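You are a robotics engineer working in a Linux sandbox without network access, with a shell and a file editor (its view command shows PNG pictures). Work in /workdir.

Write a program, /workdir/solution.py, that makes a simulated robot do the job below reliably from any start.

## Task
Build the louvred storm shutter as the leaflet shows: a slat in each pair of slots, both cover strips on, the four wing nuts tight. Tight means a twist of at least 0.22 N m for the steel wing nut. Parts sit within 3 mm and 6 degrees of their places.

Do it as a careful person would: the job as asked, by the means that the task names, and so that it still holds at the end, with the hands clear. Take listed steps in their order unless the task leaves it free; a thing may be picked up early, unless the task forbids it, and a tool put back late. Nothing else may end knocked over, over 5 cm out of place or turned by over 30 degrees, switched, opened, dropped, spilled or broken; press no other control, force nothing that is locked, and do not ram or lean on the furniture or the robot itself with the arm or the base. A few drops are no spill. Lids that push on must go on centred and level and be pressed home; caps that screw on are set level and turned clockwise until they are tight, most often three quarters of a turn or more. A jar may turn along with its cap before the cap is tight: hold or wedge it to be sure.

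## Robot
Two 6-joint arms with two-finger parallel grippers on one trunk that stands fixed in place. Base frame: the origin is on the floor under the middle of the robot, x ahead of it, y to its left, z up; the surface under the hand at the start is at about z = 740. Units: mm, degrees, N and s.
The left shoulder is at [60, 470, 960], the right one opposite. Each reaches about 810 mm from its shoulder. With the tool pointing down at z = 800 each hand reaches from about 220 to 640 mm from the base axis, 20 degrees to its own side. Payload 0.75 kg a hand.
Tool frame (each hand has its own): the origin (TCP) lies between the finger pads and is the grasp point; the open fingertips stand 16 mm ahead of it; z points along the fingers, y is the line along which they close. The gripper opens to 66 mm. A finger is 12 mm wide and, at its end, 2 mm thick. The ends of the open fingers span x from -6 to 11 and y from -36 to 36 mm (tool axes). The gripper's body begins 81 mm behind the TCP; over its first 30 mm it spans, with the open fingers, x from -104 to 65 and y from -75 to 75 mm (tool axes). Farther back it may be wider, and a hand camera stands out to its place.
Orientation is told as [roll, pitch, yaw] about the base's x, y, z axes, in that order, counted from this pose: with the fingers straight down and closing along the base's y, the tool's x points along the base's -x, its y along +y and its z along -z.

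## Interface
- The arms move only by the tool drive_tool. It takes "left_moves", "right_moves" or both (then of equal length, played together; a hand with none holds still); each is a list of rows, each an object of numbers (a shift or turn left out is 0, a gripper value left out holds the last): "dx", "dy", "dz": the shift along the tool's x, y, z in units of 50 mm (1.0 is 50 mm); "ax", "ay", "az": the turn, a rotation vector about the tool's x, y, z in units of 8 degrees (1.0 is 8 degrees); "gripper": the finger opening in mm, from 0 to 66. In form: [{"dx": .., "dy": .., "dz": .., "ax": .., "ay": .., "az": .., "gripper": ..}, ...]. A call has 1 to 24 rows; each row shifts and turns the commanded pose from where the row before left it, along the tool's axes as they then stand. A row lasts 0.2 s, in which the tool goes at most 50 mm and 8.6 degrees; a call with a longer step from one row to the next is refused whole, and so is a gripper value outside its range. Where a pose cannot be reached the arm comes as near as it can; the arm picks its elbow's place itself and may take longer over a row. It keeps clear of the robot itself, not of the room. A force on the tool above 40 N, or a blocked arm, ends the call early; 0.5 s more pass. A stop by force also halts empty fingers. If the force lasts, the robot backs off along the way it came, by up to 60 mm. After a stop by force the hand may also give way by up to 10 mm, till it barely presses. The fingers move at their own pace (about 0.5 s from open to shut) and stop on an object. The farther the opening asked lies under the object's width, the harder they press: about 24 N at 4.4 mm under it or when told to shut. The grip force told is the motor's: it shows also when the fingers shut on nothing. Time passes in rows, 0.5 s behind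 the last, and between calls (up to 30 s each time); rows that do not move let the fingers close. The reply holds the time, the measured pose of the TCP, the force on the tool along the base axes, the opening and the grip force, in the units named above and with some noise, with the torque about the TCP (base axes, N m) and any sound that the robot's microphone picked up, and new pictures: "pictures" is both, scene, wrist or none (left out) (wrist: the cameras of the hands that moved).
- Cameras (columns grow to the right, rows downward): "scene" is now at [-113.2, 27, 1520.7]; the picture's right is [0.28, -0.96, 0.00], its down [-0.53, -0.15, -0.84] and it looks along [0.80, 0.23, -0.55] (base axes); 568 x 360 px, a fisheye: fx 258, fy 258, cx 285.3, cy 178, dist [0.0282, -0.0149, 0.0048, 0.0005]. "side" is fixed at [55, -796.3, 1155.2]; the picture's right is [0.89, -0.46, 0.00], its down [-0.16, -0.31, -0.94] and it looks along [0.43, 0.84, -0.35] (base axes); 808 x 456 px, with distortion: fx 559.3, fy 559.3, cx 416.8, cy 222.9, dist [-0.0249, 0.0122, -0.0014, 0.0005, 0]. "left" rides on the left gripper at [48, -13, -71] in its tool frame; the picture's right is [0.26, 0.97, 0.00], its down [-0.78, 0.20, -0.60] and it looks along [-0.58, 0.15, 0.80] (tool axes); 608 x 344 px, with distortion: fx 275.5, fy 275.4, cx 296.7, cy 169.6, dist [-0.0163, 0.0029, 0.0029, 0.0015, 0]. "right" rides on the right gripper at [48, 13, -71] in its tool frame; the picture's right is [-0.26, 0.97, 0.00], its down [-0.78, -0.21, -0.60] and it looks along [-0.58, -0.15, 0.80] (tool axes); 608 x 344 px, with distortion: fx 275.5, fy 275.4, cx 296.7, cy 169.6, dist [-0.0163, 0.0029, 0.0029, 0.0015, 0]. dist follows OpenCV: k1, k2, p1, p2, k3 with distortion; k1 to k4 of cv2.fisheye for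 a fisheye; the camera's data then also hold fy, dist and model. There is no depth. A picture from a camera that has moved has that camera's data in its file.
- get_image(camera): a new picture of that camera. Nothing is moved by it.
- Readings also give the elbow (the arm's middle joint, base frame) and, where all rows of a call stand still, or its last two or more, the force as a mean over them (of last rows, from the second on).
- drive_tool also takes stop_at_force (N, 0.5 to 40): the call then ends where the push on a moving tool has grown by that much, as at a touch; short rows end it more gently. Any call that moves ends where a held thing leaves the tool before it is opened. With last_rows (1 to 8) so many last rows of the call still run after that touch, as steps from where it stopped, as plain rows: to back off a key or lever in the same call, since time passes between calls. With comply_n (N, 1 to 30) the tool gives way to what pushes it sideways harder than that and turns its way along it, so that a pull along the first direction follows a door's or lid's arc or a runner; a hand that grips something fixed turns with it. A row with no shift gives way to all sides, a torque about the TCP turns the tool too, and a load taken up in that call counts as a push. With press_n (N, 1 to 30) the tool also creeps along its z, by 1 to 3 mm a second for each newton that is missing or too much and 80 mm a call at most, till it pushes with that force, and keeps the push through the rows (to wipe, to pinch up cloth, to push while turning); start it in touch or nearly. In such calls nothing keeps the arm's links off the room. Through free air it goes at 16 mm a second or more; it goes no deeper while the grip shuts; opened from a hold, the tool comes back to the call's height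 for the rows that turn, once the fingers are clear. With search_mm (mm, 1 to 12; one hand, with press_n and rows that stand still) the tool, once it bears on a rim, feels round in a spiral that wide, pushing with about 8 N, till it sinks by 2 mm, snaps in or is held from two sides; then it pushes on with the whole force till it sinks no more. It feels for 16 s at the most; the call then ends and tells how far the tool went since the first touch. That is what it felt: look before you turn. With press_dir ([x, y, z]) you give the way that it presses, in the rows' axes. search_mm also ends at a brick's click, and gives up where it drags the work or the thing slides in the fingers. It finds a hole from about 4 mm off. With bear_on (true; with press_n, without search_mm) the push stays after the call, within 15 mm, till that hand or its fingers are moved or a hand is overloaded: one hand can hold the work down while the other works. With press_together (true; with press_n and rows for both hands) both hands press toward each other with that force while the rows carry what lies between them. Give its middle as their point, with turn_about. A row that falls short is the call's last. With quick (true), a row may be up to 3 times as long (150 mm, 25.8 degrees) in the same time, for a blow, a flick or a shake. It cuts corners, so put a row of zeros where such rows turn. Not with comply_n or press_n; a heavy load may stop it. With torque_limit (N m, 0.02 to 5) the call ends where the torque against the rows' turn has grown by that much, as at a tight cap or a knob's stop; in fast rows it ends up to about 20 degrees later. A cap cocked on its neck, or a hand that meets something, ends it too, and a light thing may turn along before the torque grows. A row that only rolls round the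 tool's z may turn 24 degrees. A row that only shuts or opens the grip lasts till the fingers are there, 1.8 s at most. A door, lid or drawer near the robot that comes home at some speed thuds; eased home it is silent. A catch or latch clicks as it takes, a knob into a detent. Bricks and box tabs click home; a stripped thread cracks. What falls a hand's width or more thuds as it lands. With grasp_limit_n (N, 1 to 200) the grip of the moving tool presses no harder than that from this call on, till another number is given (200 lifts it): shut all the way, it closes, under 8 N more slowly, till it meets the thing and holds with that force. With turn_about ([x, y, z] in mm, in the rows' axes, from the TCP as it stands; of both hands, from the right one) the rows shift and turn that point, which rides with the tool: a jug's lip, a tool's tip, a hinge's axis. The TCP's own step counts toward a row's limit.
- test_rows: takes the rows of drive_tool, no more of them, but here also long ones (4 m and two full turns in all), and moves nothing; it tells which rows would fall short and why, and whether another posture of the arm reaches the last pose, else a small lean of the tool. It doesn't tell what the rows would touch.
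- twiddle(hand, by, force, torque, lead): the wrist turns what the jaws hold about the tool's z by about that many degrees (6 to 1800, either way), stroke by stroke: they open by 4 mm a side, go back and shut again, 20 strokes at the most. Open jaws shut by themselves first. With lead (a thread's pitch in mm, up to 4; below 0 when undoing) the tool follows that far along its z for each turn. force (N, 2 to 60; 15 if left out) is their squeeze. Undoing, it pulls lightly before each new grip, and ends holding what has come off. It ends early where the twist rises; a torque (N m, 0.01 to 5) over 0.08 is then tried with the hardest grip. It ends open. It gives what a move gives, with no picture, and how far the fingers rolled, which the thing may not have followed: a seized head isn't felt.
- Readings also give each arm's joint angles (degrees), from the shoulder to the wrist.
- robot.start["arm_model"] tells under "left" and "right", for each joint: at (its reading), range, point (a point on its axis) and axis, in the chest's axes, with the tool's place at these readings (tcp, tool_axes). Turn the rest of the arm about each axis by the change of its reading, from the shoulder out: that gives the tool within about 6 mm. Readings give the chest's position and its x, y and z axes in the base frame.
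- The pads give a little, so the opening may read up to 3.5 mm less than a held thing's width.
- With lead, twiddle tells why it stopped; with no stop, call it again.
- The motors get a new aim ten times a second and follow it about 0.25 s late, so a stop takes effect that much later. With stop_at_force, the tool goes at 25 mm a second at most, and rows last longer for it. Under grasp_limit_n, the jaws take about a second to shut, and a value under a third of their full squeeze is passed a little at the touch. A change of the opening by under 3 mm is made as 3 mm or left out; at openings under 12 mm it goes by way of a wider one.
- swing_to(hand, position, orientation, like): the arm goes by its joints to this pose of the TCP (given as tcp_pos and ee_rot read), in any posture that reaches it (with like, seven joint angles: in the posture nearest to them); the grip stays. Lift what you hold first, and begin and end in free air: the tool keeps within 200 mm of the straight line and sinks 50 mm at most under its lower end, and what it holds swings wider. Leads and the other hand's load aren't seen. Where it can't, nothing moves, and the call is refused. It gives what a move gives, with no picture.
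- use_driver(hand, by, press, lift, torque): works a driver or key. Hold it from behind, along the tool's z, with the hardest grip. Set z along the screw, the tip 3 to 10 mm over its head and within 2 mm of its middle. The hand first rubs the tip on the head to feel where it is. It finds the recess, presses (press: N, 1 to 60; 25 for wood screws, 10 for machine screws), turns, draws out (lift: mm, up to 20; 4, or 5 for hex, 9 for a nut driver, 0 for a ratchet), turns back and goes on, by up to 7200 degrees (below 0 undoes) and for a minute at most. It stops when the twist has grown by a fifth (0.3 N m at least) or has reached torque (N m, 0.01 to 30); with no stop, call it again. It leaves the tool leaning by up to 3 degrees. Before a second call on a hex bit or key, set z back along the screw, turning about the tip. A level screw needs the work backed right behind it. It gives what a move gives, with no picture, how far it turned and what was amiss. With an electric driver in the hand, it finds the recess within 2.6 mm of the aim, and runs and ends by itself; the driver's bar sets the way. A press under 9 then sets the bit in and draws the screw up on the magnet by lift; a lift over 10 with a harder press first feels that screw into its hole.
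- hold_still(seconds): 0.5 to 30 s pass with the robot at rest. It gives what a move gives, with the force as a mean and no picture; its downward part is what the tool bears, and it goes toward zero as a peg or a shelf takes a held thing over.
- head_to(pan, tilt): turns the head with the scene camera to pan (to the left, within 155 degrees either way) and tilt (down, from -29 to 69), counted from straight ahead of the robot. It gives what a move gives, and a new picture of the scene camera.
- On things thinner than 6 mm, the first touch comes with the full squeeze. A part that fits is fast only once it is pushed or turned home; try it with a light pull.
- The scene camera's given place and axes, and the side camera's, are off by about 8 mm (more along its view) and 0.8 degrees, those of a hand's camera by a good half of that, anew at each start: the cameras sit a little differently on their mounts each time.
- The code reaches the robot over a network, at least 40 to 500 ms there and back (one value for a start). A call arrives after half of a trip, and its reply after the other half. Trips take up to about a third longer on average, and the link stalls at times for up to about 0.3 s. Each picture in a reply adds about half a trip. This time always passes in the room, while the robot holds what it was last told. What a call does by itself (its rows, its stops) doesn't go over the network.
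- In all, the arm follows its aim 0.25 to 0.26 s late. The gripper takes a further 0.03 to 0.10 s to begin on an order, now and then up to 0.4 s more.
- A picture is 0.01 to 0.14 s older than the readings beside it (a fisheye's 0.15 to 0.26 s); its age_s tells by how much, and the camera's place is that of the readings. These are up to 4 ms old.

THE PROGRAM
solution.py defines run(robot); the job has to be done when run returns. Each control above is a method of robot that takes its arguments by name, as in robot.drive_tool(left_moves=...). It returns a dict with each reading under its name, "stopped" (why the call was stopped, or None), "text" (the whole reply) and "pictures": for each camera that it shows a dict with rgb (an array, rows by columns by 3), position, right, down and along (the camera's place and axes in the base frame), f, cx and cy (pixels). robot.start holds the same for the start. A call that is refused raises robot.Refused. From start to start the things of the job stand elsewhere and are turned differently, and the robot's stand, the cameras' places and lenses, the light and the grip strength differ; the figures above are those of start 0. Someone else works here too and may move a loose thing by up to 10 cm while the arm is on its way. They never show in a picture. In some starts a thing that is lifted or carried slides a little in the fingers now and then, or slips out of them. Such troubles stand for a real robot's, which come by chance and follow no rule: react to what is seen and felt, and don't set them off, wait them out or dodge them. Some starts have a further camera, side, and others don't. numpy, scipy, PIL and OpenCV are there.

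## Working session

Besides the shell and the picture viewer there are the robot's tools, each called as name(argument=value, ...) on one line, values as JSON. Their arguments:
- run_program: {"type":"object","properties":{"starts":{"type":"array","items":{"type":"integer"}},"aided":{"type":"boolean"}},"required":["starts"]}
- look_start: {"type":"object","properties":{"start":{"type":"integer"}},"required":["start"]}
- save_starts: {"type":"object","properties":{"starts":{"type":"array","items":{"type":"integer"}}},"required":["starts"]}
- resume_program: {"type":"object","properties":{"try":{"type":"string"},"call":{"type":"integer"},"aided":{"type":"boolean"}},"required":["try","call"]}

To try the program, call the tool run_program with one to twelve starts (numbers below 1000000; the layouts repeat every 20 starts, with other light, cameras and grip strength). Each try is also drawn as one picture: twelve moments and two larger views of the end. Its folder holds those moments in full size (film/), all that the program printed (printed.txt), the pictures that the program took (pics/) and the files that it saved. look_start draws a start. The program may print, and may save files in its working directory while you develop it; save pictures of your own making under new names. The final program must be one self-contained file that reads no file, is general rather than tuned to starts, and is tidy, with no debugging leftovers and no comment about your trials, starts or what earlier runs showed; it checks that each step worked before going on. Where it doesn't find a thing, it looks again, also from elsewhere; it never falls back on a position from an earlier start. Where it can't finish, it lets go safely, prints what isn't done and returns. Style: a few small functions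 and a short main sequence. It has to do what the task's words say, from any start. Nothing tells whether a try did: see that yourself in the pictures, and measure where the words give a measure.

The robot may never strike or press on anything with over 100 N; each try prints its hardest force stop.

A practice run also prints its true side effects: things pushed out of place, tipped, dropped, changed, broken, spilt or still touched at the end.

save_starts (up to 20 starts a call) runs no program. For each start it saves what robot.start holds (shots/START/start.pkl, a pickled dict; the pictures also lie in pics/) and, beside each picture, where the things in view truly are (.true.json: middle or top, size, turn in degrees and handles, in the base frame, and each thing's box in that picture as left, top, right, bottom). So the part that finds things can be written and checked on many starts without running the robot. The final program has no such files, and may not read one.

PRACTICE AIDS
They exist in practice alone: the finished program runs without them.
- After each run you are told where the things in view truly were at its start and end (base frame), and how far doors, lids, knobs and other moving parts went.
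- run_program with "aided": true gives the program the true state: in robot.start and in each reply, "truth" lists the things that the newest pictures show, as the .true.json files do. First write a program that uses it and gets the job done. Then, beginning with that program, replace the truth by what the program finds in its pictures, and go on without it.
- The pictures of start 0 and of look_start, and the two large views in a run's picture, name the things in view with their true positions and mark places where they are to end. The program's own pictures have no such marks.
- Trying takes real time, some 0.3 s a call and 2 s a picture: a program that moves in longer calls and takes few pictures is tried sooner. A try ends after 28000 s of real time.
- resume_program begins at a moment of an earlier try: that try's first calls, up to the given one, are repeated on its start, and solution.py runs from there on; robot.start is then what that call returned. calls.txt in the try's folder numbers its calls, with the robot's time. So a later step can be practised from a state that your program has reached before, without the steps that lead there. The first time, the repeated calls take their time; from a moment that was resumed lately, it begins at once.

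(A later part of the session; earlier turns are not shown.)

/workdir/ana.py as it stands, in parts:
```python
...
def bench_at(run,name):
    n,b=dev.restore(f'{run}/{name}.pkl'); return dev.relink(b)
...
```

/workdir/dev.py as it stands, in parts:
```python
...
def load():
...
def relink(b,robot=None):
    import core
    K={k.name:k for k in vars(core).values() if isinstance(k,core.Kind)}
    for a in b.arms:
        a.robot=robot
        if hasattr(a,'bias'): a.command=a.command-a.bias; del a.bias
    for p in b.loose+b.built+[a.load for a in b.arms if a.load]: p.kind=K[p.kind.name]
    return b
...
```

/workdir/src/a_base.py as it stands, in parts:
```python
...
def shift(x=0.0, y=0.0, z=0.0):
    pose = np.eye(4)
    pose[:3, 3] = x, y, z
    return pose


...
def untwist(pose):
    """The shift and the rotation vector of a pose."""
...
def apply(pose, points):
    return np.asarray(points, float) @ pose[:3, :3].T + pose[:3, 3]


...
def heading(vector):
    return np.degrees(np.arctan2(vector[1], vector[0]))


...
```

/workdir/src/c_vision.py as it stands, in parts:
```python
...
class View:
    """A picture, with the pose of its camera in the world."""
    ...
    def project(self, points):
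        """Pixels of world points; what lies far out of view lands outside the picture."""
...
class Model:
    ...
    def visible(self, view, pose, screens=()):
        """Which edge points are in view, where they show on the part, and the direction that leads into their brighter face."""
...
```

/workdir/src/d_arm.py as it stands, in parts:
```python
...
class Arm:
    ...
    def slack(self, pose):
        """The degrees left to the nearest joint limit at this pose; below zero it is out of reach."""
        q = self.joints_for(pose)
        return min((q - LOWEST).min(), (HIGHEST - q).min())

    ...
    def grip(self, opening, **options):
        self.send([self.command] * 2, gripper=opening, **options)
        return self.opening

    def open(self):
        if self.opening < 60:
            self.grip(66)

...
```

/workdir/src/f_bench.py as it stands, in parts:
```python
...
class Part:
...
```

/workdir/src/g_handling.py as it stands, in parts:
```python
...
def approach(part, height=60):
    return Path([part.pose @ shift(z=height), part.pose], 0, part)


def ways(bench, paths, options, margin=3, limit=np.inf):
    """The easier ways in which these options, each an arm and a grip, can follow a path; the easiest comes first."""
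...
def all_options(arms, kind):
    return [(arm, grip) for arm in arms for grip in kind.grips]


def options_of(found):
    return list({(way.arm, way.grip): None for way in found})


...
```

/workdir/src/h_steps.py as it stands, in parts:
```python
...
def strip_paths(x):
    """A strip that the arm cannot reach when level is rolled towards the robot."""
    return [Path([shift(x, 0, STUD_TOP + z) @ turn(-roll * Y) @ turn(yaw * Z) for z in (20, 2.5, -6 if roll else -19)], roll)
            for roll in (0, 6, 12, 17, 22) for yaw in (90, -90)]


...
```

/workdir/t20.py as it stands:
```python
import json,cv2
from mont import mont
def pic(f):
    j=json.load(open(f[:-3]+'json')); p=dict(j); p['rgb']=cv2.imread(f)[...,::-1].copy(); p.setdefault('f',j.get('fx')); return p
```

run_program(starts=[0,2,12,18])

```text
start 0: the program ran to its end; ended at 269 s after 174 calls; force stops 0; side effects: sh strip1 is still touched; picture: runs/022_start0/film.png
truly, at the start (base frame, mm): white louvre slat middle [446.0, 522.0, 772.0], turned -60.0 degrees; white louvre slat middle [460.0, 499.0, 772.0], turned -60.0 degrees; white louvre slat middle [473.0, 475.0, 772.0], turned -60.0 degrees; white louvre slat middle [487.0, 452.0, 772.0], turned -60.0 degrees; white louvre slat middle [500.0, 428.0, 772.0], turned -60.0 degrees; white louvre slat middle [513.0, 405.0, 772.0], turned -60.0 degrees; white louvre slat middle [527.0, 381.0, 772.0], turned -60.0 degrees; white louvre slat middle [540.0, 358.0, 772.0], turned -60.0 degrees; yellow cover strip middle [480.0, -153.0, 746.0], turned -4.0 degrees; yellow cover strip middle [485.0, -220.0, 746.0], turned 0.0 degrees; steel wing nut middle [555.0, -291.0, 750.0], turned -10.0 degrees; steel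 wing nut middle [505.0, -411.0, 750.0], turned 129.0 degrees; steel wing nut middle [320.0, -339.0, 750.0], turned 15.0 degrees; steel wing nut middle [314.0, -274.0, 750.0], turned 142.0 degrees; teal shutter frame middle [490.0, 100.0, 772.0], turned -90.0 degrees; wooden slat holder middle [493.0, 440.0, 751.0], turned -60.0 degrees
truly, at the end (base frame, mm): white louvre slat middle [446.0, 522.0, 772.0], turned -60.0 degrees; white louvre slat middle [460.0, 499.0, 772.0], turned -60.0 degrees; white louvre slat middle [473.0, 475.0, 772.0], turned -60.0 degrees; white louvre slat middle [487.0, 452.0, 772.0], turned -60.0 degrees; white louvre slat middle [500.0, 428.0, 772.0], turned -60.0 degrees; white louvre slat middle [513.0, 405.0, 772.0], turned -60.0 degrees; white louvre slat middle [527.0, 381.0, 772.0], turned -60.0 degrees; white louvre slat middle [540.0, 358.0, 772.0], turned -60.0 degrees; yellow cover strip middle [480.0, -153.0, 746.0], turned -4.0 degrees; yellow cover strip middle [483.0, -221.0, 766.0], turned 0.0 degrees; steel wing nut middle [555.0, -291.0, 750.0], turned -10.0 degrees; steel wing nut middle [505.0, -411.0, 750.0], turned 129.0 degrees; steel wing nut middle [320.0, -339.0, 750.0], turned 15.0 degrees; steel wing nut middle [314.0, -274.0, 750.0], turned 142.0 degrees; teal shutter frame middle [490.0, 100.0, 772.0], turned -90.0 degrees; leaflet middle [784.0, 18.0, 873.0], turned -91.0 degrees
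failed strip0 there is no place to lay the cover strip for another grip
failed strip0 there is no place to lay the cover strip for another grip
failed strip0 there is no place to lay the cover strip for another grip
EXCEPTION

start 2: the program ran to its end; ended at 1032 s after 638 calls; force stops 0; side effects: none; picture: runs/022_start2/film.png
truly, at the start (base frame, mm): white louvre slat middle [509.0, 407.0, 772.0], turned -101.0 degrees; white louvre slat middle [504.0, 380.0, 772.0], turned -101.0 degrees; white louvre slat middle [498.0, 354.0, 772.0], turned -101.0 degrees; white louvre slat middle [493.0, 327.0, 772.0], turned -101.0 degrees; white louvre slat middle [488.0, 301.0, 772.0], turned -101.0 degrees; white louvre slat middle [482.0, 274.0, 772.0], turned -101.0 degrees; white louvre slat middle [477.0, 248.0, 772.0], turned -101.0 degrees; white louvre slat middle [471.0, 222.0, 772.0], turned -101.0 degrees; yellow cover strip middle [535.0, -300.0, 746.0], turned 0.0 degrees; yellow cover strip middle [514.0, -362.0, 746.0], turned 2.0 degrees; steel wing nut middle [621.0, -447.0, 750.0], turned 29.0 degrees; steel wing nut middle [483.0, -260.0, 750.0], turned -178.0 degrees; steel wing nut middle [508.0, -580.0, 750.0], turned 113.0 degrees; steel wing nut middle [553.0, -462.0, 750.0], turned -67.0 degrees; wooden slat holder middle [490.0, 314.0, 751.0], turned -101.0 degrees; teal shutter frame middle [540.0, -50.0, 772.0], turned -90.0 degrees
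truly, at the end (base frame, mm): white louvre slat middle [509.0, 407.0, 772.0], turned -101.0 degrees; white louvre slat middle [504.0, 380.0, 772.0], turned -101.0 degrees; white louvre slat middle [498.0, 354.0, 772.0], turned -101.0 degrees; white louvre slat middle [493.0, 327.0, 772.0], turned -101.0 degrees; white louvre slat middle [488.0, 301.0, 772.0], turned -101.0 degrees; white louvre slat middle [482.0, 274.0, 772.0], turned -101.0 degrees; white louvre slat middle [477.0, 248.0, 772.0], turned -101.0 degrees; white louvre slat middle [471.0, 222.0, 772.0], turned -101.0 degrees; yellow cover strip middle [649.0, -50.0, 790.0], turned 90.0 degrees; yellow cover strip middle [432.0, -51.0, 790.0], turned -90.0 degrees; steel wing nut middle [621.0, -447.0, 750.0], turned 29.0 degrees; steel wing nut middle [483.0, -260.0, 750.0], turned -178.0 degrees; steel wing nut middle [694.0, 90.0, 747.0], turned 62.0 degrees; steel wing nut middle [553.0, -462.0, 750.0], turned -67.0 degrees; teal shutter frame middle [540.0, -50.0, 772.0], turned -90.0 degrees; leaflet middle [872.0, 4.0, 873.0], turned -95.0 degrees
failed nut0 the wing nut is not to be seen in the hand
failed nut0 the wing nut is not to be seen in the hand
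failed tight0 the wing nut does not get tight
EXCEPTION

start 12: the program ran to its end; ended at 456 s after 320 calls; force stops 0; side effects: none; picture: runs/022_start12/film.png
truly, at the start (base frame, mm): white louvre slat middle [455.0, 443.0, 772.0], turned -69.0 degrees; white louvre slat middle [465.0, 418.0, 772.0], turned -69.0 degrees; white louvre slat middle [474.0, 393.0, 772.0], turned -69.0 degrees; white louvre slat middle [484.0, 368.0, 772.0], turned -69.0 degrees; white louvre slat middle [494.0, 342.0, 772.0], turned -69.0 degrees; white louvre slat middle [503.0, 317.0, 772.0], turned -69.0 degrees; white louvre slat middle [513.0, 292.0, 772.0], turned -69.0 degrees; white louvre slat middle [523.0, 267.0, 772.0], turned -69.0 degrees; yellow cover strip middle [441.0, -261.0, 746.0], turned -2.0 degrees; yellow cover strip middle [460.0, -338.0, 746.0], turned 0.0 degrees; steel wing nut middle [450.0, -413.0, 750.0], turned -172.0 degrees; steel wing nut middle [364.0, -489.0, 750.0], turned 137.0 degrees; steel wing nut middle [703.0, -303.0, 750.0], turned 25.0 degrees; steel wing nut middle [365.0, -400.0, 750.0], turned 57.0 degrees; teal shutter frame middle [440.0, 0.0, 772.0], turned -90.0 degrees; wooden slat holder middle [489.0, 355.0, 751.0], turned -69.0 degrees
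truly, at the end (base frame, mm): white louvre slat middle [455.0, 443.0, 772.0], turned -69.0 degrees; white louvre slat middle [465.0, 418.0, 772.0], turned -69.0 degrees; white louvre slat middle [474.0, 393.0, 772.0], turned -69.0 degrees; white louvre slat middle [484.0, 368.0, 772.0], turned -69.0 degrees; white louvre slat middle [494.0, 342.0, 772.0], turned -69.0 degrees; white louvre slat middle [503.0, 317.0, 772.0], turned -69.0 degrees; white louvre slat middle [513.0, 292.0, 772.0], turned -69.0 degrees; white louvre slat middle [523.0, 267.0, 772.0], turned -69.0 degrees; yellow cover strip middle [332.0, -1.0, 790.0], turned -90.0 degrees; yellow cover strip middle [548.0, 0.0, 790.0], turned -90.0 degrees; steel wing nut middle [506.0, -369.0, 750.0], turned -170.0 degrees; steel wing nut middle [364.0, -489.0, 750.0], turned 137.0 degrees; steel wing nut middle [703.0, -303.0, 750.0], turned 25.0 degrees; steel wing nut middle [365.0, -400.0, 750.0], turned 57.0 degrees; teal shutter frame middle [440.0, -1.0, 772.0], turned -90.0 degrees
failed nut0 the fingers miss the wing nut
EXCEPTION

start 18: the program ran to its end; ended at 468 s after 320 calls; force stops 0; side effects: none; picture: runs/022_start18/film.png
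truly, at the start (base frame, mm): white louvre slat middle [329.0, 371.0, 772.0], turned -95.0 degrees; white louvre slat middle [327.0, 344.0, 772.0], turned -95.0 degrees; white louvre slat middle [325.0, 317.0, 772.0], turned -95.0 degrees; white louvre slat middle [322.0, 290.0, 772.0], turned -95.0 degrees; white louvre slat middle [320.0, 263.0, 772.0], turned -95.0 degrees; white louvre slat middle [318.0, 237.0, 772.0], turned -95.0 degrees; white louvre slat middle [316.0, 210.0, 772.0], turned -95.0 degrees; white louvre slat middle [313.0, 183.0, 772.0], turned -95.0 degrees; yellow cover strip middle [366.0, -285.0, 746.0], turned 0.0 degrees; yellow cover strip middle [409.0, -518.0, 746.0], turned 0.0 degrees; steel wing nut middle [381.0, -342.0, 750.0], turned 112.0 degrees; steel wing nut middle [648.0, -335.0, 750.0], turned 103.0 degrees; steel wing nut middle [296.0, -445.0, 750.0], turned 162.0 degrees; steel wing nut middle [637.0, -254.0, 750.0], turned -164.0 degrees; teal shutter frame middle [390.0, -50.0, 772.0], turned -90.0 degrees; wooden slat holder middle [321.0, 277.0, 751.0], turned -95.0 degrees
truly, at the end (base frame, mm): white louvre slat middle [329.0, 371.0, 772.0], turned -95.0 degrees; white louvre slat middle [327.0, 344.0, 772.0], turned -95.0 degrees; white louvre slat middle [325.0, 317.0, 772.0], turned -95.0 degrees; white louvre slat middle [322.0, 290.0, 772.0], turned -95.0 degrees; white louvre slat middle [320.0, 263.0, 772.0], turned -95.0 degrees; white louvre slat middle [318.0, 237.0, 772.0], turned -95.0 degrees; white louvre slat middle [316.0, 210.0, 772.0], turned -95.0 degrees; white louvre slat middle [313.0, 183.0, 772.0], turned -95.0 degrees; yellow cover strip middle [282.0, -50.0, 790.0], turned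 90.0 degrees; yellow cover strip middle [498.0, -49.0, 790.0], turned -90.0 degrees; steel wing nut middle [381.0, -342.0, 750.0], turned 112.0 degrees; steel wing nut middle [648.0, -335.0, 750.0], turned 103.0 degrees; steel wing nut middle [499.0, 70.0, 813.0], turned 70.0 degrees; steel wing nut middle [637.0, -254.0, 750.0], turned -164.0 degrees; teal shutter frame middle [391.0, -50.0, 772.0], turned -90.0 degrees; leaflet middle [684.0, 32.0, 873.0], turned -76.0 degrees
failed nut0 the wing nut has slipped out of the fingers
EXCEPTION
```

```bash
cd /workdir; L(){ sed -n "/$2/,\$p" runs/$1/log.txt | sed 's/  */ /g' | grep -v '^ \|Traceback\|^core' | cut -c1-160; }; L 022_start2 'checkpoint strip1' | head -48; echo; L 022_start12 'checkpoint strip1'; echo; L 022_start18 'checkpoint strip1'; echo; L 022_start0 found | head -5
```

```text
[281] checkpoint strip1 281
[285] last look wing nut [ 0.45 -0.1 -0. -0. -0. 0.04] 61 1.0 1.0 grip [ 0. 0. 2. 0. -0. 180.] 0.4
[291] down [ 1.98 0.02 -4.37 0.15 0.58 -0.18] [-0.4 0.2 1.6]
[295] grip wing nut right [ 0.51 0.5 0.09 -0.13 0.07 0.12] 16.0 32.8 [-2.5 0.2 1. ]
[305] hold wing nut right [ 8.03 -1.05 -10.44 -0.01 0.46 -0.11] 23 0.5 0.55
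[310] hold wing nut right [ 8.03 -1.05 -10.44 -0.01 0.46 -0.11] 23 0.5 0.55
[313] hold wing nut right [-12.49 0.86 -7.63 -0.03 -1.83 -0.11] 16 0.29 0.43
[318] hold wing nut right [-0.47 0.2 0.29 -0.01 0.08 0.04] 11 0.46 0.55
[318] FAILED nut0 the wing nut is not to be seen in the hand
[328] hold wing nut right [ 5.26 -0.73 -5.25 0.02 0.9 -0.12] 12 0.17 0.4
[332] hold wing nut right [-11.13 -0.54 3.11 -0.04 0.12 0.08] 16 0.14 0.44
[336] hold wing nut right [-11.21 -0.27 3.03 0.01 -0.11 0.04] 17 0.09 0.52
[340] hold wing nut right [ 8.45 -1.84 -4.89 0.1 -0.96 0.2 ] 15 0.5 0.54
[340] FAILED nut0 the wing nut is not to be seen in the hand
[352] hold wing nut right [-0.19 -0.28 0.41 0.05 0.11 -0.03] 12 0.6 0.6
[354] laid [ 0.19 1.1 1.44 0.17 0.18 -0. ] [-0.2 -0.6 5.6]
[361] last look wing nut [-0.5 0.27 0. -0. -0. 0.55] 66 1.0 1.0 grip [ 0. 0. 4.87 54.13 -0. -171.67] 3.67
[368] down [ 1.09 1.18 -1.43 -0.34 0.12 0.1 ] [-0.9 1.5 1.7]
[375] grip wing nut left [ 0.61 1.37 0.21 -0.13 0.1 0.1 ] 15.5 32.8 [-1.2 1.3 1.2]
[387] hold wing nut left [ 0.19 -0.24 0.07 0.37 0.22 -0.11] 36 0.8 0.84
[387] frame [-0.35 -0.43 -0.02 -0. -0. -0.03] 139 0.02
[397] mouth None True [ 0.15 -0.26 0.44 -0.1 0.04 -0.07]
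[398] carry [ 2.29 -0.43 4.67 -0.15 -0.67 -0.19] [ 1.1 -0.3 1.6]
[401] carry [ 1.62 7.19 9.24 0.36 -0.9 0.86] [-1.9 1.8 2.2]
[402] carry [ 0.71 0.28 1.4 0.09 -0.43 -0.03] [ 6.3 -3.8 -1.1]
[402] pull 1.15 69.26
[403] carry [ 0.89 2.65 4.45 0.34 -0.4 -0.07] [-2.9 1.5 0.5]
[405] checkpoint nut0 405
[405] fork left 34 14.74
[422] stroke 0 [-1.74 4. -0.96 -0.43 -0.42 -0.35] True 66.86 0.0 [-0.1 1.6 0.1] 21.0 [-2.75 3.03 -1.66]
[433] stroke 1 [-0.08 -0.34 0.2 -0.02 -0.09 -0.18] True 68.05 0.06 [-2.9 1.4 0.2] 21.0 [-1.63 0.31 -1.89]
[446] stroke 2 [-1.06 -0.67 1.09 0.08 -0.06 -0.03] True 67.75 0.02 [ 1.8 -1.6 -0.3] 21.0 [2.94 1.01 2.15]
[456] stroke 3 [-0.51 -0.23 -0.28 -0.07 -0.24 -0.41] True 68.51 0.03 [-1.6 0.7 0.4] 21.0 [ 1.31 -0.8 0.85]
[471] stroke 4 [ 1.18 -1.08 -1.33 0.05 0.14 -0.5 ] True 68.22 0.06 [-3.7 2.8 0.3] 21.0 [-0.42 1.44 -1. ]
[488] stroke 5 [-0.31 0.09 -0.78 -0.12 -0.15 -0. ] True 68.36 0.03 [-4.4 3.3 0. ] 21.0 [-0.41 -0.04 -1.61]
[497] stroke 6 [-0.42 -0.21 -0.8 0.07 0.21 -0.2 ] True 68.33 0.02 [ 1.9 -1.4 -0.9] 21.0 [-0.86 0.62 -1.31]
[509] stroke 7 [ 0.25 -0.37 -0.14 -0.13 -0.14 0. ] True 68.29 0.05 [ 3. -3.1 0. ] 21.0 [ 1.02 -2.4 0.63]
[521] stroke 8 [ 0.13 0.02 -0.92 -0.09 -0.32 0.13] True 67.96 0.03 [-2.1 1.5 0. ] 21.0 [-0.6 0.76 -1.53]
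[532] stroke 9 [ 0.49 -0.59 -0.45 0.09 0.03 -0.05] True 68.36 0.02 [ 3.4 -1.9 -0.4] 21.0 [-2.72 0.77 -1.58]
[540] stroke 10 [-0.62 -0.28 -0.65 0.02 -0.33 0.12] True 68.34 0.07 [ 1.9 -1.7 -0.4] 21.0 [-0.95 -2.1 -0.66]
[553] stroke 11 [-2.47 -0.37 0.83 0.07 -0.42 0.21] True 68.7 0.03 [ 0.8 -1.6 1.6] 21.0 [-1.07 -3.26 -0.84]
[565] stroke 12 [-0.95 -0.95 -0.28 0.14 -0.15 0.06] True 68.8 -0.01 [-4.5 3.2 0.2] 21.0 [-0.13 -2.04 -2.37]
[579] stroke 13 [-2.6 -0.22 0.55 -0.02 -0.45 0.04] True 68.58 0.06 [ 3.3 -2.4 2. ] 21.0 [-1.67 -1.73 -0.97]
[592] stroke 14 [ 0.1 -0.55 0.53 0.17 0.24 -0.03] True 68.85 0.03 [-1.8 0.9 -0.1] 21.0 [-1.29 -1.76 -1.95]
[606] stroke 15 [-0.51 0.12 0.45 -0.06 0. 0.21] True 68.32 0.03 [ 2.1 -1.6 0. ] 21.0 [-2.67 -0.13 -2.07]
[618] stroke 16 [-0.35 -1.41 -0.38 0.17 -0.22 0.18] True 68.26 0.01 [ 4.4 -3.8 2.2] 21.0 [-1.6 -2.1 -0.62]
[634] stroke 17 [-1.36 -0.31 0.87 -0.03 -0.48 -0.11] True 68.53 -0.01 [ 0.4 -0.6 1.4] 21.0 [-0.72 -1.22 -1.33]
[638] FAILED tight0 the wing nut does not get tight

[307] checkpoint strip1 307
[311] last look wing nut [-0.16 -0.01 -0. 0. -0. -0.01] 2 0.02 0.03 grip [0. 0. 2. 0. 0. 0.] 0.54
[314] down [ 0.02 -0.88 -3. -0.03 0.21 0.13] [-0.8 -0.8 0.6]
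[320] grip wing nut right [-0.16 -0.32 -0.09 -0.02 0.12 0.23] 0.0 16.2 [-2.2 0.1 1.2]
[320] FAILED nut0 the fingers miss the wing nut


[281] checkpoint strip1 281
[285] last look wing nut [ 0.64 -0.3 0. 0. 0. -0.42] 51 1.0 1.0 grip [ 0. 0. 4.87 0. 35. 0. ] 3.24
[288] down [ 1.69 -0.37 -0.94 -0.07 0.07 0.14] [-1. 0.6 0.2]
[291] grip wing nut right [ 0.7 -0.36 -0.45 -0.12 -0.13 0.21] 14.5 32.9 [-0.3 -0.4 1.3]
[303] hold wing nut right [ 3.11 -0.72 2.92 -0.05 1.39 0.06] 31 0.61 0.66
[303] frame [-0.79 0.08 -0.09 0.01 0. 0.06] 179 0.23
[318] mouth None False [-1.78 0.12 5.65 0.18 0.45 0.13]
[319] carry [-2.37 0.38 11.47 0.07 0.85 0.2 ] [-4.5 -5.9 14.6]
[320] STOP drive_tool stopped in row 16 (right hand): the held thing left the tool; the commanded pose is now the measured one
[320] DROP wing nut right [ 94. 111.97 86.54]
[320] FAILED nut0 the wing nut has slipped out of the fingers


[164] found [8, 2, 5]
[164] checkpoint surveyed 164
[168] last look cover strip [-0.13 -0.05 0. -0. -0. 0. ] 135 1.0 1.0 grip [0. 0. 2.5 0. 0. 0. ] 0.48
[171] down [ 0.65 -0.63 0.98 0.14 -0. 0.04] [-1. -0.6 0.5]
[173] grip cover strip right [-0.55 0.08 -0.32 0.13 -0.01 -0.37] 35.4 23.7 [-0.9 -0.8 0. ]
```

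```bash
cd /workdir && ls runs/022_start18/sk*.jpg | tail -4; ls runs/022_start2/sk0[34]*.jpg | tr '\n' ' '; cat > cropsk.py <<'E'
# crops of sketches about the first item: python cropsk.py out cols half zoom files...
import sys,pickle; from ana import *
out,cols,half,z=sys.argv[1],int(sys.argv[2]),int(sys.argv[3]),int(sys.argv[4]); ims=[]
for f in sys.argv[5:]:
    lens,pose,P,b=pickle.load(open(f[:-3]+'pkl','rb')); v=View(lens,pose); dev.relink(b)
    im=cv2.resize(lens['rgb'][...,::-1],None,fx=z,fy=z,interpolation=cv2.INTER_CUBIC)
    seen,pts,_=NUT.visible(v,P[0])
    for u in v.project(apply(P[0],pts[seen])): cv2.circle(im,tuple(((u+.5)*z).astype(int)),1,(0,0,255),-1)
    c=((v.project(apply(P[0],[0,0,10])).clip(0,(607,343))+.5)*z).astype(int); h=half*z
    im=np.pad(im,((h,h),(h,h),(0,0)))[c[1]:c[1]+2*h,c[0]:c[0]+2*h].copy(); cv2.putText(im,f.split('/')[-2][-2:]+f.split('/')[-1][2:-4],(4,16),0,.55,(0,255,255),1); ims.append(im)
while len(ims)%cols: ims.append(ims[0]*0)
cv2.imwrite(out,np.vstack([np.hstack(ims[i:i+cols]) for i in range(0,len(ims),cols)]))
E
export OMP_NUM_THREADS=1; python cropsk.py v/a.png 4 60 3 $(ls runs/022_start18/sk*.jpg | tail -3) runs/022_start2/sk0305*.jpg runs/022_start2/sk0310*.jpg runs/022_start2/sk0361*.jpg runs/022_start2/sk038*.jpg runs/022_start2/sk042*.jpg
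```

```text
runs/022_start18/sk0281_12.jpg
runs/022_start18/sk0285_13.jpg
runs/022_start18/sk0300_14.jpg
runs/022_start18/sk0303_15.jpg
runs/022_start2/sk0302_15.jpg runs/022_start2/sk0305_16.jpg runs/022_start2/sk0310_17.jpg runs/022_start2/sk0313_18.jpg runs/022_start2/sk0318_19.jpg runs/022_start2/sk0325_20.jpg runs/022_start2/sk0328_21.jpg runs/022_start2/sk0332_22.jpg runs/022_start2/sk0336_23.jpg runs/022_start2/sk0340_24.jpg runs/022_start2/sk0347_25.jpg runs/022_start2/sk0352_26.jpg runs/022_start2/sk0361_27.jpg runs/022_start2/sk0383_28.jpg runs/022_start2/sk0387_29.jpg runs/022_start2/sk0424_30.jpg runs/022_start2/sk0473_31.jpg 
```

View /workdir/v/a.png

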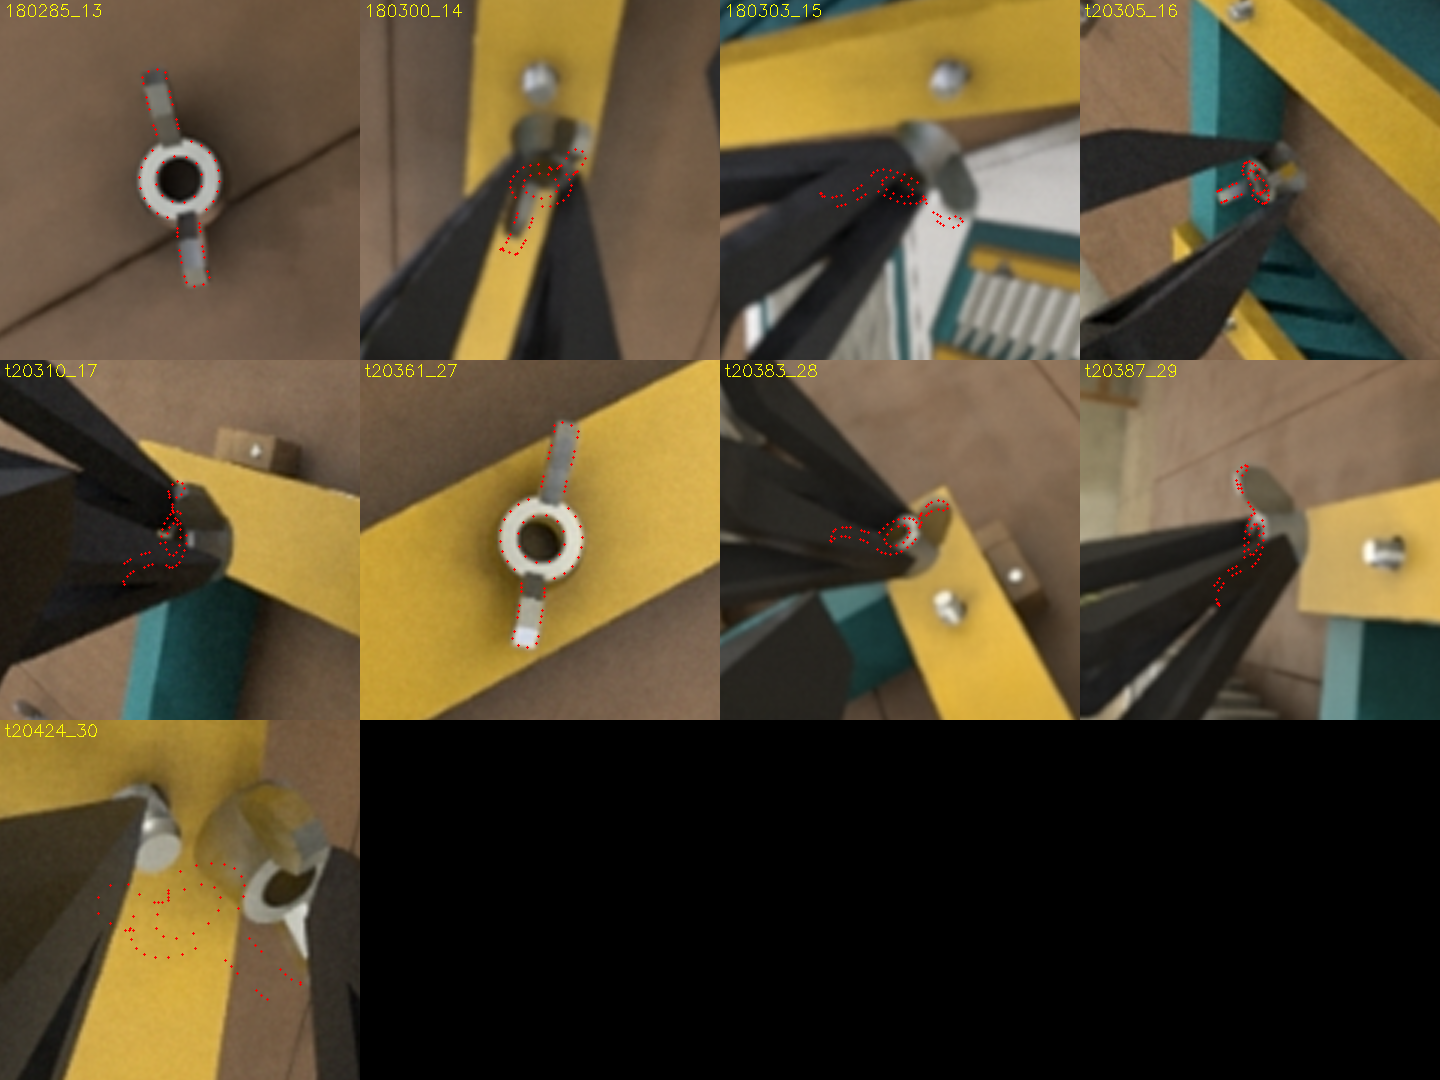

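```bash
cd /workdir && export OMP_NUM_THREADS=1 OPENBLAS_NUM_THREADS=1; cat > t29.py <<'E'
from ana import *
b=bench_at('runs/022_start0','surveyed')
print([(p.kind.name,untwist(p.pose)[[0,1,5]].round()) for p in b.loose if p.kind is not SLAT])
paths=strip_paths(108); good=list(ways(b,paths,all_options(b.arms,STRIP)))
for w in good[:40:3]: print(w.arm.name,round(w.cost,1),untwist(w.grip.pose@inv(FINGERTIP)).round(),w.path.cost,heading(w.path.poses[0][:2,0]))
for pose in RELAYS[STRIP]:
    ap=[approach(Part(STRIP,pose),40)]
    print(untwist(pose).round(),len(list(ways(b,ap,options_of(good)))),[ (round(w.cost),untwist(w.grip.pose@inv(FINGERTIP))[[0,4,5]].round()) for w in ways(b,ap,all_options([b.right],STRIP))][:4])
print(max(b.right.slack(p@STRIP.grips[0].pose) for p in RELAYS[STRIP]),max(b.right.slack(p@shift(z=40)@STRIP.grips[0].pose) for p in RELAYS[STRIP]))
E
python t29.py | sed 's/np.float64//g; s/array//g'
```

```text
[('cover strip', ([  -5., -320.,   -0.])), ('cover strip', ([ -10., -253.,   -4.])), ('wing nut', ([  15., -510.,  -51.])), ('wing nut', ([-177., -374.,  -38.])), ('wing nut', ([  64., -391.,  -11.])), ('wing nut', ([-171., -439.,   15.])), ('wing nut', ([-89., 337.,  30.]))]
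left 5.4 [25.  0.  5.  0. 33.  0.] 0 90.0
left 5.5 [ -50.    0.    5.   37.   -0. -176.] 0 -90.0
left 5.9 [50.  0.  5.  0. 33.  0.] 0 90.0
left 6.1 [ -75.    0.    5.   37.   -0. -176.] 0 -90.0
left 6.3 [ 0.  0.  5.  0. 33.  0.] 0 90.0
left 6.5 [-25.   0.   5.   0. -33.   0.] 0 -90.0
left 6.6 [ 50.   0.   5.  37.  -0. 176.] 0 90.0
left 6.7 [ -75.    0.    5.   51.   -0. -173.] 0 -90.0
left 7.0 [ 50.   0.   5.  51.  -0. 173.] 0 90.0
left 7.1 [-75.   0.   5.   0. -24.   0.] 0 -90.0
left 7.6 [ 50.   0.   6.  63.  -0. 169.] 0 90.0
left 7.7 [-75.   0.   4.   0. -12.   0.] 0 -90.0
left 8.4 [-75.   0.   6.   0. -41.   0.] 0 -90.0
[-55.   0.  43.   0.   0.  90.] 16 [(5, ([ -25.,   -0., -173.])), (5, ([   0.,   -0., -173.])), (5, ([ -50.,   -0., -176.])), (5, ([ -25.,   -0., -176.]))]
[-55.   0.  43.   0.   0. -90.] 16 [(5, ([25., 33.,  0.])), (5, ([ 0., 33.,  0.])), (5, ([50., 24.,  0.])), (5, ([25., 24.,  0.]))]
[-20.   0.  43.   0.   0.  90.] 16 [(6, ([ -50.,   -0., -173.])), (6, ([ -75.,   -0., -176.])), (6, ([ -50.,   -0., -169.])), (7, ([ -75.,   -0., -173.]))]
[-20.   0.  43.   0.   0. -90.] 16 [(6, ([50., 33.,  0.])), (6, ([75., 24.,  0.])), (6, ([50., 41.,  0.])), (7, ([75., 33.,  0.]))]
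[15.  0. 43.  0.  0. 90.] 17 [(7, ([ -75.,   -0., -173.])), (8, ([ -75.,   -0., -169.])), (8, ([ -50.,   -0., -169.])), (9, ([-75., -33.,   0.]))]
[ 15.   0.  43.   0.   0. -90.] 17 [(7, ([75., 33.,  0.])), (8, ([75., 41.,  0.])), (8, ([50., 41.,  0.])), (9, ([ 75.,  -0., 173.]))]
-12.203945572391422 -12.203945572391422
```

```bash
cd /workdir && awk -F'[][]' '$2>=286' runs/022_start18/trace.txt | grep ' r n' | sed 's/e\[[^]]*\]//; s/M\[[^]]*\]//' | awk 'NR<=13 || NR>24'; awk -F'[][]' '$2>=375 && $2<=404' runs/022_start2/trace.txt | grep ' l n' | sed 's/e\[[^]]*\]//; s/M\[[^]]*\]//' | awk 'NR<5 || NR>10'; grep -h "calib\|^\[[0-9]*\] \[" runs/022_start18/log.txt | tail -2
```

```text
[286] r n2 g29 q[ -4.89 23.2 117.94 14.85 74.8 11.83]  p[ -83.7 -399.7 75.3] low61 F[ 1. -0.7 0.5]  o29.0
[287] r n4 gNone q[ -4.86 28.4 117.87 15.37 69.72 10.81]  p[ -82.9 -399.1 42.8] low29 F[-2. 0.6 1. ]  o29.0
[288] r n7 gNone q[ -4.8 32.6 117.39 15.53 66.14 10.83]  p[ -82.9 -399.3 17.7] low4 F[-1. 0.6 0.2]  o29.0
[289] r n1 gNone q[ -4.79 32.72 117.37 15.48 65.96 10.91]  p[ -82.7 -399.5 16.8] low3 F[-1.6 -0.4 1.4]  o29.0
[290] r n1 gNone q[ -4.83 32.69 117.39 15.55 65.85 10.86]  p[ -82.4 -399.4 16.7] low3 F[-1. -0.1 1.6]  o29.0
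[291] r n2 g0 q[ -4.75 32.74 117.31 15.57 65.77 10.91]  p[ -81.8 -399.1 16.4] low2 F[-0.3 -0.4 1.3]  o14.5
[292] r n4 gNone q[ -4.84 28.59 117.73 15.13 69.49 11.53]  p[ -81.9 -399.8 41.5] low25 F[ 2. 0. -1.4]  o14.5
[293] r n6 gNone q[ -4.9 17.05 116.78 14.33 81.7 13.88]  p[ -82.7 -400.5 117.6] low101 F[-1.3 -0.3 -1.4]  o14.5
[294] r n7 gNone q[21.28 28.75 81.87 20.77 66.38 84.02]  p[ 102.5 -178.8 154.2] low131 F[-2.5 -1.1 0. ]  o14.5
[295] r n4 gNone q[ 33.58 39.74 62.63 20. 56.68 116.73]  p[137.8 -31. 166.6] low145 F[-3.3 -2. -0.5]  o13.8
[296] r n4 gNone q[ 44.76 56.14 44.6 24.28 49.59 151.09]  p[100.3 111.5 115.3] low99 F[-3.4 -3.4 -0.3]  o13.8
[297] r n1 gNone q[ 44.25 56.95 45.8 25.46 47.53 149.52]  p[104.2 108.5 101.9] low85 F[0.5 0.7 0.2]  o13.8
[304] r n2 gNone q[ 44.18 58.13 46.3 24.76 46.79 149.61]  p[104.7 104.4 85. ] low68 F[-1.4 -2.2 -0.6]  o13.8
[316] r n1 gNone q[ 44.35 57.95 45.96 24.78 47.08 149.36]  p[103.6 106.7 89. ] low72 F[-1.7 -2.1 10.1]  o2.5
[317] r n1 gNone q[ 44.34 58.03 45.76 24.79 47.3 149.56]  p[103.5 106.7 89. ] low72 F[-3.6 -4.1 8.5]  o2.5
[318] r n1 gNone q[ 44.35 58.16 45.47 24.65 47.56 149.58]  p[103.6 106.8 89. ] low72 F[-5.4 -5.6 10.2]  o2.5
[319] r n6 gNone q[ 44.26 58.14 45.72 25.24 47.11 149.04]  p[104. 107.1 88.7] low71 F[-4.5 -5.9 14.6]  o2.5
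[375] l n2 g0 q[-61.05 53.64 59. 22.4 36.02 142.82]  p[-117.8 -32. 71.4] low57 F[-1.2 1.3 1.2]  o15.5
[376] l n4 gNone q[-61.11 51.69 58.25 21.14 39.16 144.31]  p[-118.7 -31. 92.8] low76 F[-0.7 -0.2 -1.5]  o15.5
[377] l n2 gNone q[-61.09 50.01 57.27 20.03 42.02 145.61]  p[-118.9 -30.2 113.3] low97 F[ 0.9 0.3 -1.3]  o15.5
[378] l n6 gNone q[-37.49 60.62 36.55 15.4 49.67 153.31]  p[ 99.7 131.7 115.2] low99 F[-3.4 3.9 -0.3]  o15.5
[393] l n1 gNone q[-38. 63.54 37.33 15.26 46.39 153.15]  p[ 95.3 124.5 80. ] low64 F[-5.2 2.6 -0.5]  o14.5
[394] l n1 gNone q[-37.96 63.73 36.95 15.04 46.51 153.54]  p[ 95.8 124.2 80.1] low64 F[-4.7 2.9 -1.2]  o14.5
[395] l n1 gNone q[-37.94 63.78 36.78 15.12 46.56 153.03]  p[ 96.4 124.3 80.6] low64 F[-1. -0.9 -1.1]  o14.5
[396] l n1 gNone q[-37.93 63.71 36.9 15.09 46.39 153.29]  p[ 96.5 124.1 80.9] low65 F[ 3.6 -3.2 -2.1]  o14.5
[397] l n1 gNone q[-37.96 63.68 36.69 14.92 46.47 153.52]  p[ 96.7 123.2 82.6] low66 F[ 1.6 -0.1 -1.6]  o14.5
[398] l n4 gNone q[-37.94 63.88 36.93 15.25 45.33 153.3 ]  p[ 98.4 122.4 80.6] low65 F[ 1.1 -0.3 1.6]  o14.5
[401] l n53 gNone q[ -31.25 64.31 35.27 -12.68 46.9 -157.72]  p[106.1 131.9 85.2] low69 F[-1.9 1.8 2.2]  o13.0
[402] l n3 gNone q[ -31.64 63.77 35.93 -13.04 47.43 -157.2 ]  p[100.5 128.2 86.4] low70 F[ 6.3 -3.8 -1.1]  o13.0
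[403] l n3 gNone q[ -31.08 64.12 34.96 -12.63 46.97 -157.46]  p[108.5 133. 89.6] low74 F[-2.9 1.5 0.5]  o13.0
[404] l n2 g23.0 q[ -31.1 64.19 34.85 -12.4 46.83 -157.63]  p[109.2 133. 89.5] low76 F[-5. 2.7 1. ]  o23.0
[100] calib right 16 1.57 4.89
[100] [ 1.87 -0.   -0.04 -5.97 -1.43 -3.06] [-7.35  6.06 -0.65 -0.36 -0.11  0.75] [ 0.04 -1.03  0.87  0.33  0.24  0.09]
```

```bash
cd /workdir && wc -l src/*.py dev.py solution.py && cat src/a_base.py src/b_parts.py
```

```text
   87 src/a_base.py
   64 src/b_parts.py
  213 src/c_vision.py
  244 src/d_arm.py
  113 src/e_calib.py
  182 src/f_bench.py
  203 src/g_handling.py
  174 src/h_steps.py
   12 src/z_main.py
   72 dev.py
   20 solution.py
 1384 total
import copy
import functools
import itertools
from collections import namedtuple

import cv2
import numpy as np
from numpy.linalg import inv, norm
from scipy.optimize import least_squares


class Failed(Exception):
    """A step did not work."""


# ---------------------------------------------------------------- geometry

X, Y, Z = np.eye(3)


def shift(x=0.0, y=0.0, z=0.0):
    pose = np.eye(4)
    pose[:3, 3] = x, y, z
    return pose


def turn(vector):
    """The pose that turns by a rotation vector, in degrees."""
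    pose = np.eye(4)
    pose[:3, :3] = cv2.Rodrigues(np.radians(np.asarray(vector, float)))[0]
    return pose


def twist(six):
    return shift(*six[:3]) @ turn(six[3:])


def untwist(pose):
    """The shift and the rotation vector of a pose."""
    r = pose[:3, :3]
    sine = np.array([r[2, 1] - r[1, 2], r[0, 2] - r[2, 0], r[1, 0] - r[0, 1]]) / 2
    angle = np.arctan2(norm(sine), (np.trace(r) - 1) / 2)
    vector = sine / np.sinc(angle / np.pi) if angle < 3 else cv2.Rodrigues(r.copy())[0].ravel()
    return np.r_[pose[:3, 3], np.degrees(vector)]


def apply(pose, points):
    return np.asarray(points, float) @ pose[:3, :3].T + pose[:3, 3]


def between(a, b, part):
    return a @ twist(untwist(inv(a) @ b) * part)


def unit(vectors):
    return vectors / (norm(vectors, axis=-1, keepdims=True) + 1e-9)


def heading(vector):
    return np.degrees(np.arctan2(vector[1], vector[0]))


def wrap(angle, period=360):
    return (angle + period / 2) % period - period / 2


def grid(low, high, step):
    axes = [np.linspace(a, b, int(np.ceil((b - a) / step)) + 1) for a, b in zip(low, high)]
    return np.stack(np.meshgrid(*axes, indexing="ij"), -1).reshape(-1, len(axes))


def cloud(boxes, step=16):
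    return np.concatenate([grid(low, high, step) for low, high in boxes])


def gap(points, things):
    """The least distance from points to things, each a pose and its boxes (low corner, high corner)."""
    least = np.inf
    for pose, boxes in things:
        local = apply(inv(pose), points)
        for low, high in boxes:
            least = min(least, np.square(np.maximum(low - local, local - high).clip(0)).sum(1).min())
    return np.sqrt(least)


DOWN = turn(180 * Y)
RANDOM = np.random.default_rng(0)


# ---------------------------------------------------------------- the parts
# The world's origin lies on the table under the middle of the shutter frame: x ahead, y to the left, z up.

TABLE = 740
FRAME_TOP = 43.3
FRAME_BARS = [((90, -184, 0), (126, 184, FRAME_TOP)), ((-126, -184, 0), (-90, 184, FRAME_TOP)),
              ((-126, 158, 0), (126, 184, FRAME_TOP)), ((-126, -184, 0), (126, -158, FRAME_TOP))]
NUT_HALF = np.array([((3.5, -5, 0), (7, 5, 12)), ((-5, 3.5, 0), (5, 7, 12)), ((7, -2, 8), (19, 2, 13)), ((14, -2, 13), (18, 2, 19))])
NUT_BOXES = [*NUT_HALF, *np.sort(NUT_HALF * (-1, -1, 1), axis=1)]
SLOTS = [126 - 36 * i for i in range(8)]
STRIP_TOP, STUD_TOP = 55.3, 63.5
STUDS = [(108, 120), (108, -120), (-108, 120), (-108, -120)]
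LEAFLET_BOXES = [((0.46 * z - 8, -216, z), (210, 216, z + 35)) for z in range(0, 280, 35)]
BEHIND_THE_FRAME = (shift(185) @ turn(25 * Y), [((0, -280, 0), (200, 280, 320))])
TEAL, WHITE, YELLOW, STEEL = (-1, 0.6, 0.4), (0.3, 0.3, 0.4), (0.5, 0.5, -1), (-0.5, 0, 1)


def frame_edges():
    top, edges = FRAME_TOP, []
    for s in (1, -1):
        edges += [((126 * s, -184, top), (126 * s, 184, top), Z, s * X), ((-126, 184 * s, top), (126, 184 * s, top), Z, s * Y),
                  ((126 * s, -140, 0), (126 * s, 140, 0), -Z, s * X), ((-80, 184 * s, 0), (80, 184 * s, 0), -Z, s * Y),
                  ((-90, 158.1 * s, top), (90, 158.1 * s, top), Z, -s * Y), ((-90, 158.1 * s, 0), (90, 158.1 * s, 0), -Z, -s * Y),
                  ((90 * s, -158, 0), (90 * s, 158, 0), -Z, -s * X)]
        tooth = 158
        for y in SLOTS:
            left, right = y - 12.7, y - 25.6
            edges += [((90 * s, tooth, top), (90 * s, left, top), Z, -s * X),
                      ((100.2 * s, left, top), (100.2 * s, right, top), Z, -s * X),
                      ((90 * s, left, top), (100.2 * s, left, top), Z, -Y)]
            tooth = right
    return edges


def box_edges(low, high):
    edges = []
    for axis in range(3):
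        i, j = (axis + 1) % 3, (axis + 2) % 3
        for side_i, side_j in ((1, 1), (1, -1), (-1, 1), (-1, -1)):
            first, second = side_i * np.eye(3)[i], side_j * np.eye(3)[j]
            start = np.where(first + second > 0, high, low)
            edges.append((start, np.where(np.eye(3)[axis], high, start), first, second))
    return edges


def ring_edges(middle, radius, angles=range(0, 360, 30)):
    """The rim of a level disc or, with a radius below zero, of a hole."""
    rays = [turn(angle * Z)[:3, :2].T for angle in angles]
    return [(middle + radius * out - along, middle + radius * out + along, Z, out) for out, along in rays]


def strip_edges():
    return box_edges((-184, -18, 0), (184, 18, 12)) + ring_edges(12 * Z + 120 * X, -4.6) + ring_edges(12 * Z - 120 * X, -4.6)


def nut_edges():
    edges = ring_edges(12 * Z, -4.15) + ring_edges(12 * Z, 7.2, [a + b for a in (0, 180) for b in range(30, 151, 15)])
    for s in (1, -1):
        ridge = np.array([(7.5 * s, 0, 13.2), (11 * s, 0, 17.7), (16 * s, 0, 20), (19 * s, 0, 18)])
        edges += [(a + 2 * out, b + 2 * out, np.cross(b - a, s * Y), out) for a, b in zip(ridge, ridge[1:]) for out in (Y, -Y)]
        edges += [(ridge[-1] - 2 * Y, ridge[-1] + 2 * Y, Z + 0.6 * s * X, s * X)]
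    return edges
```

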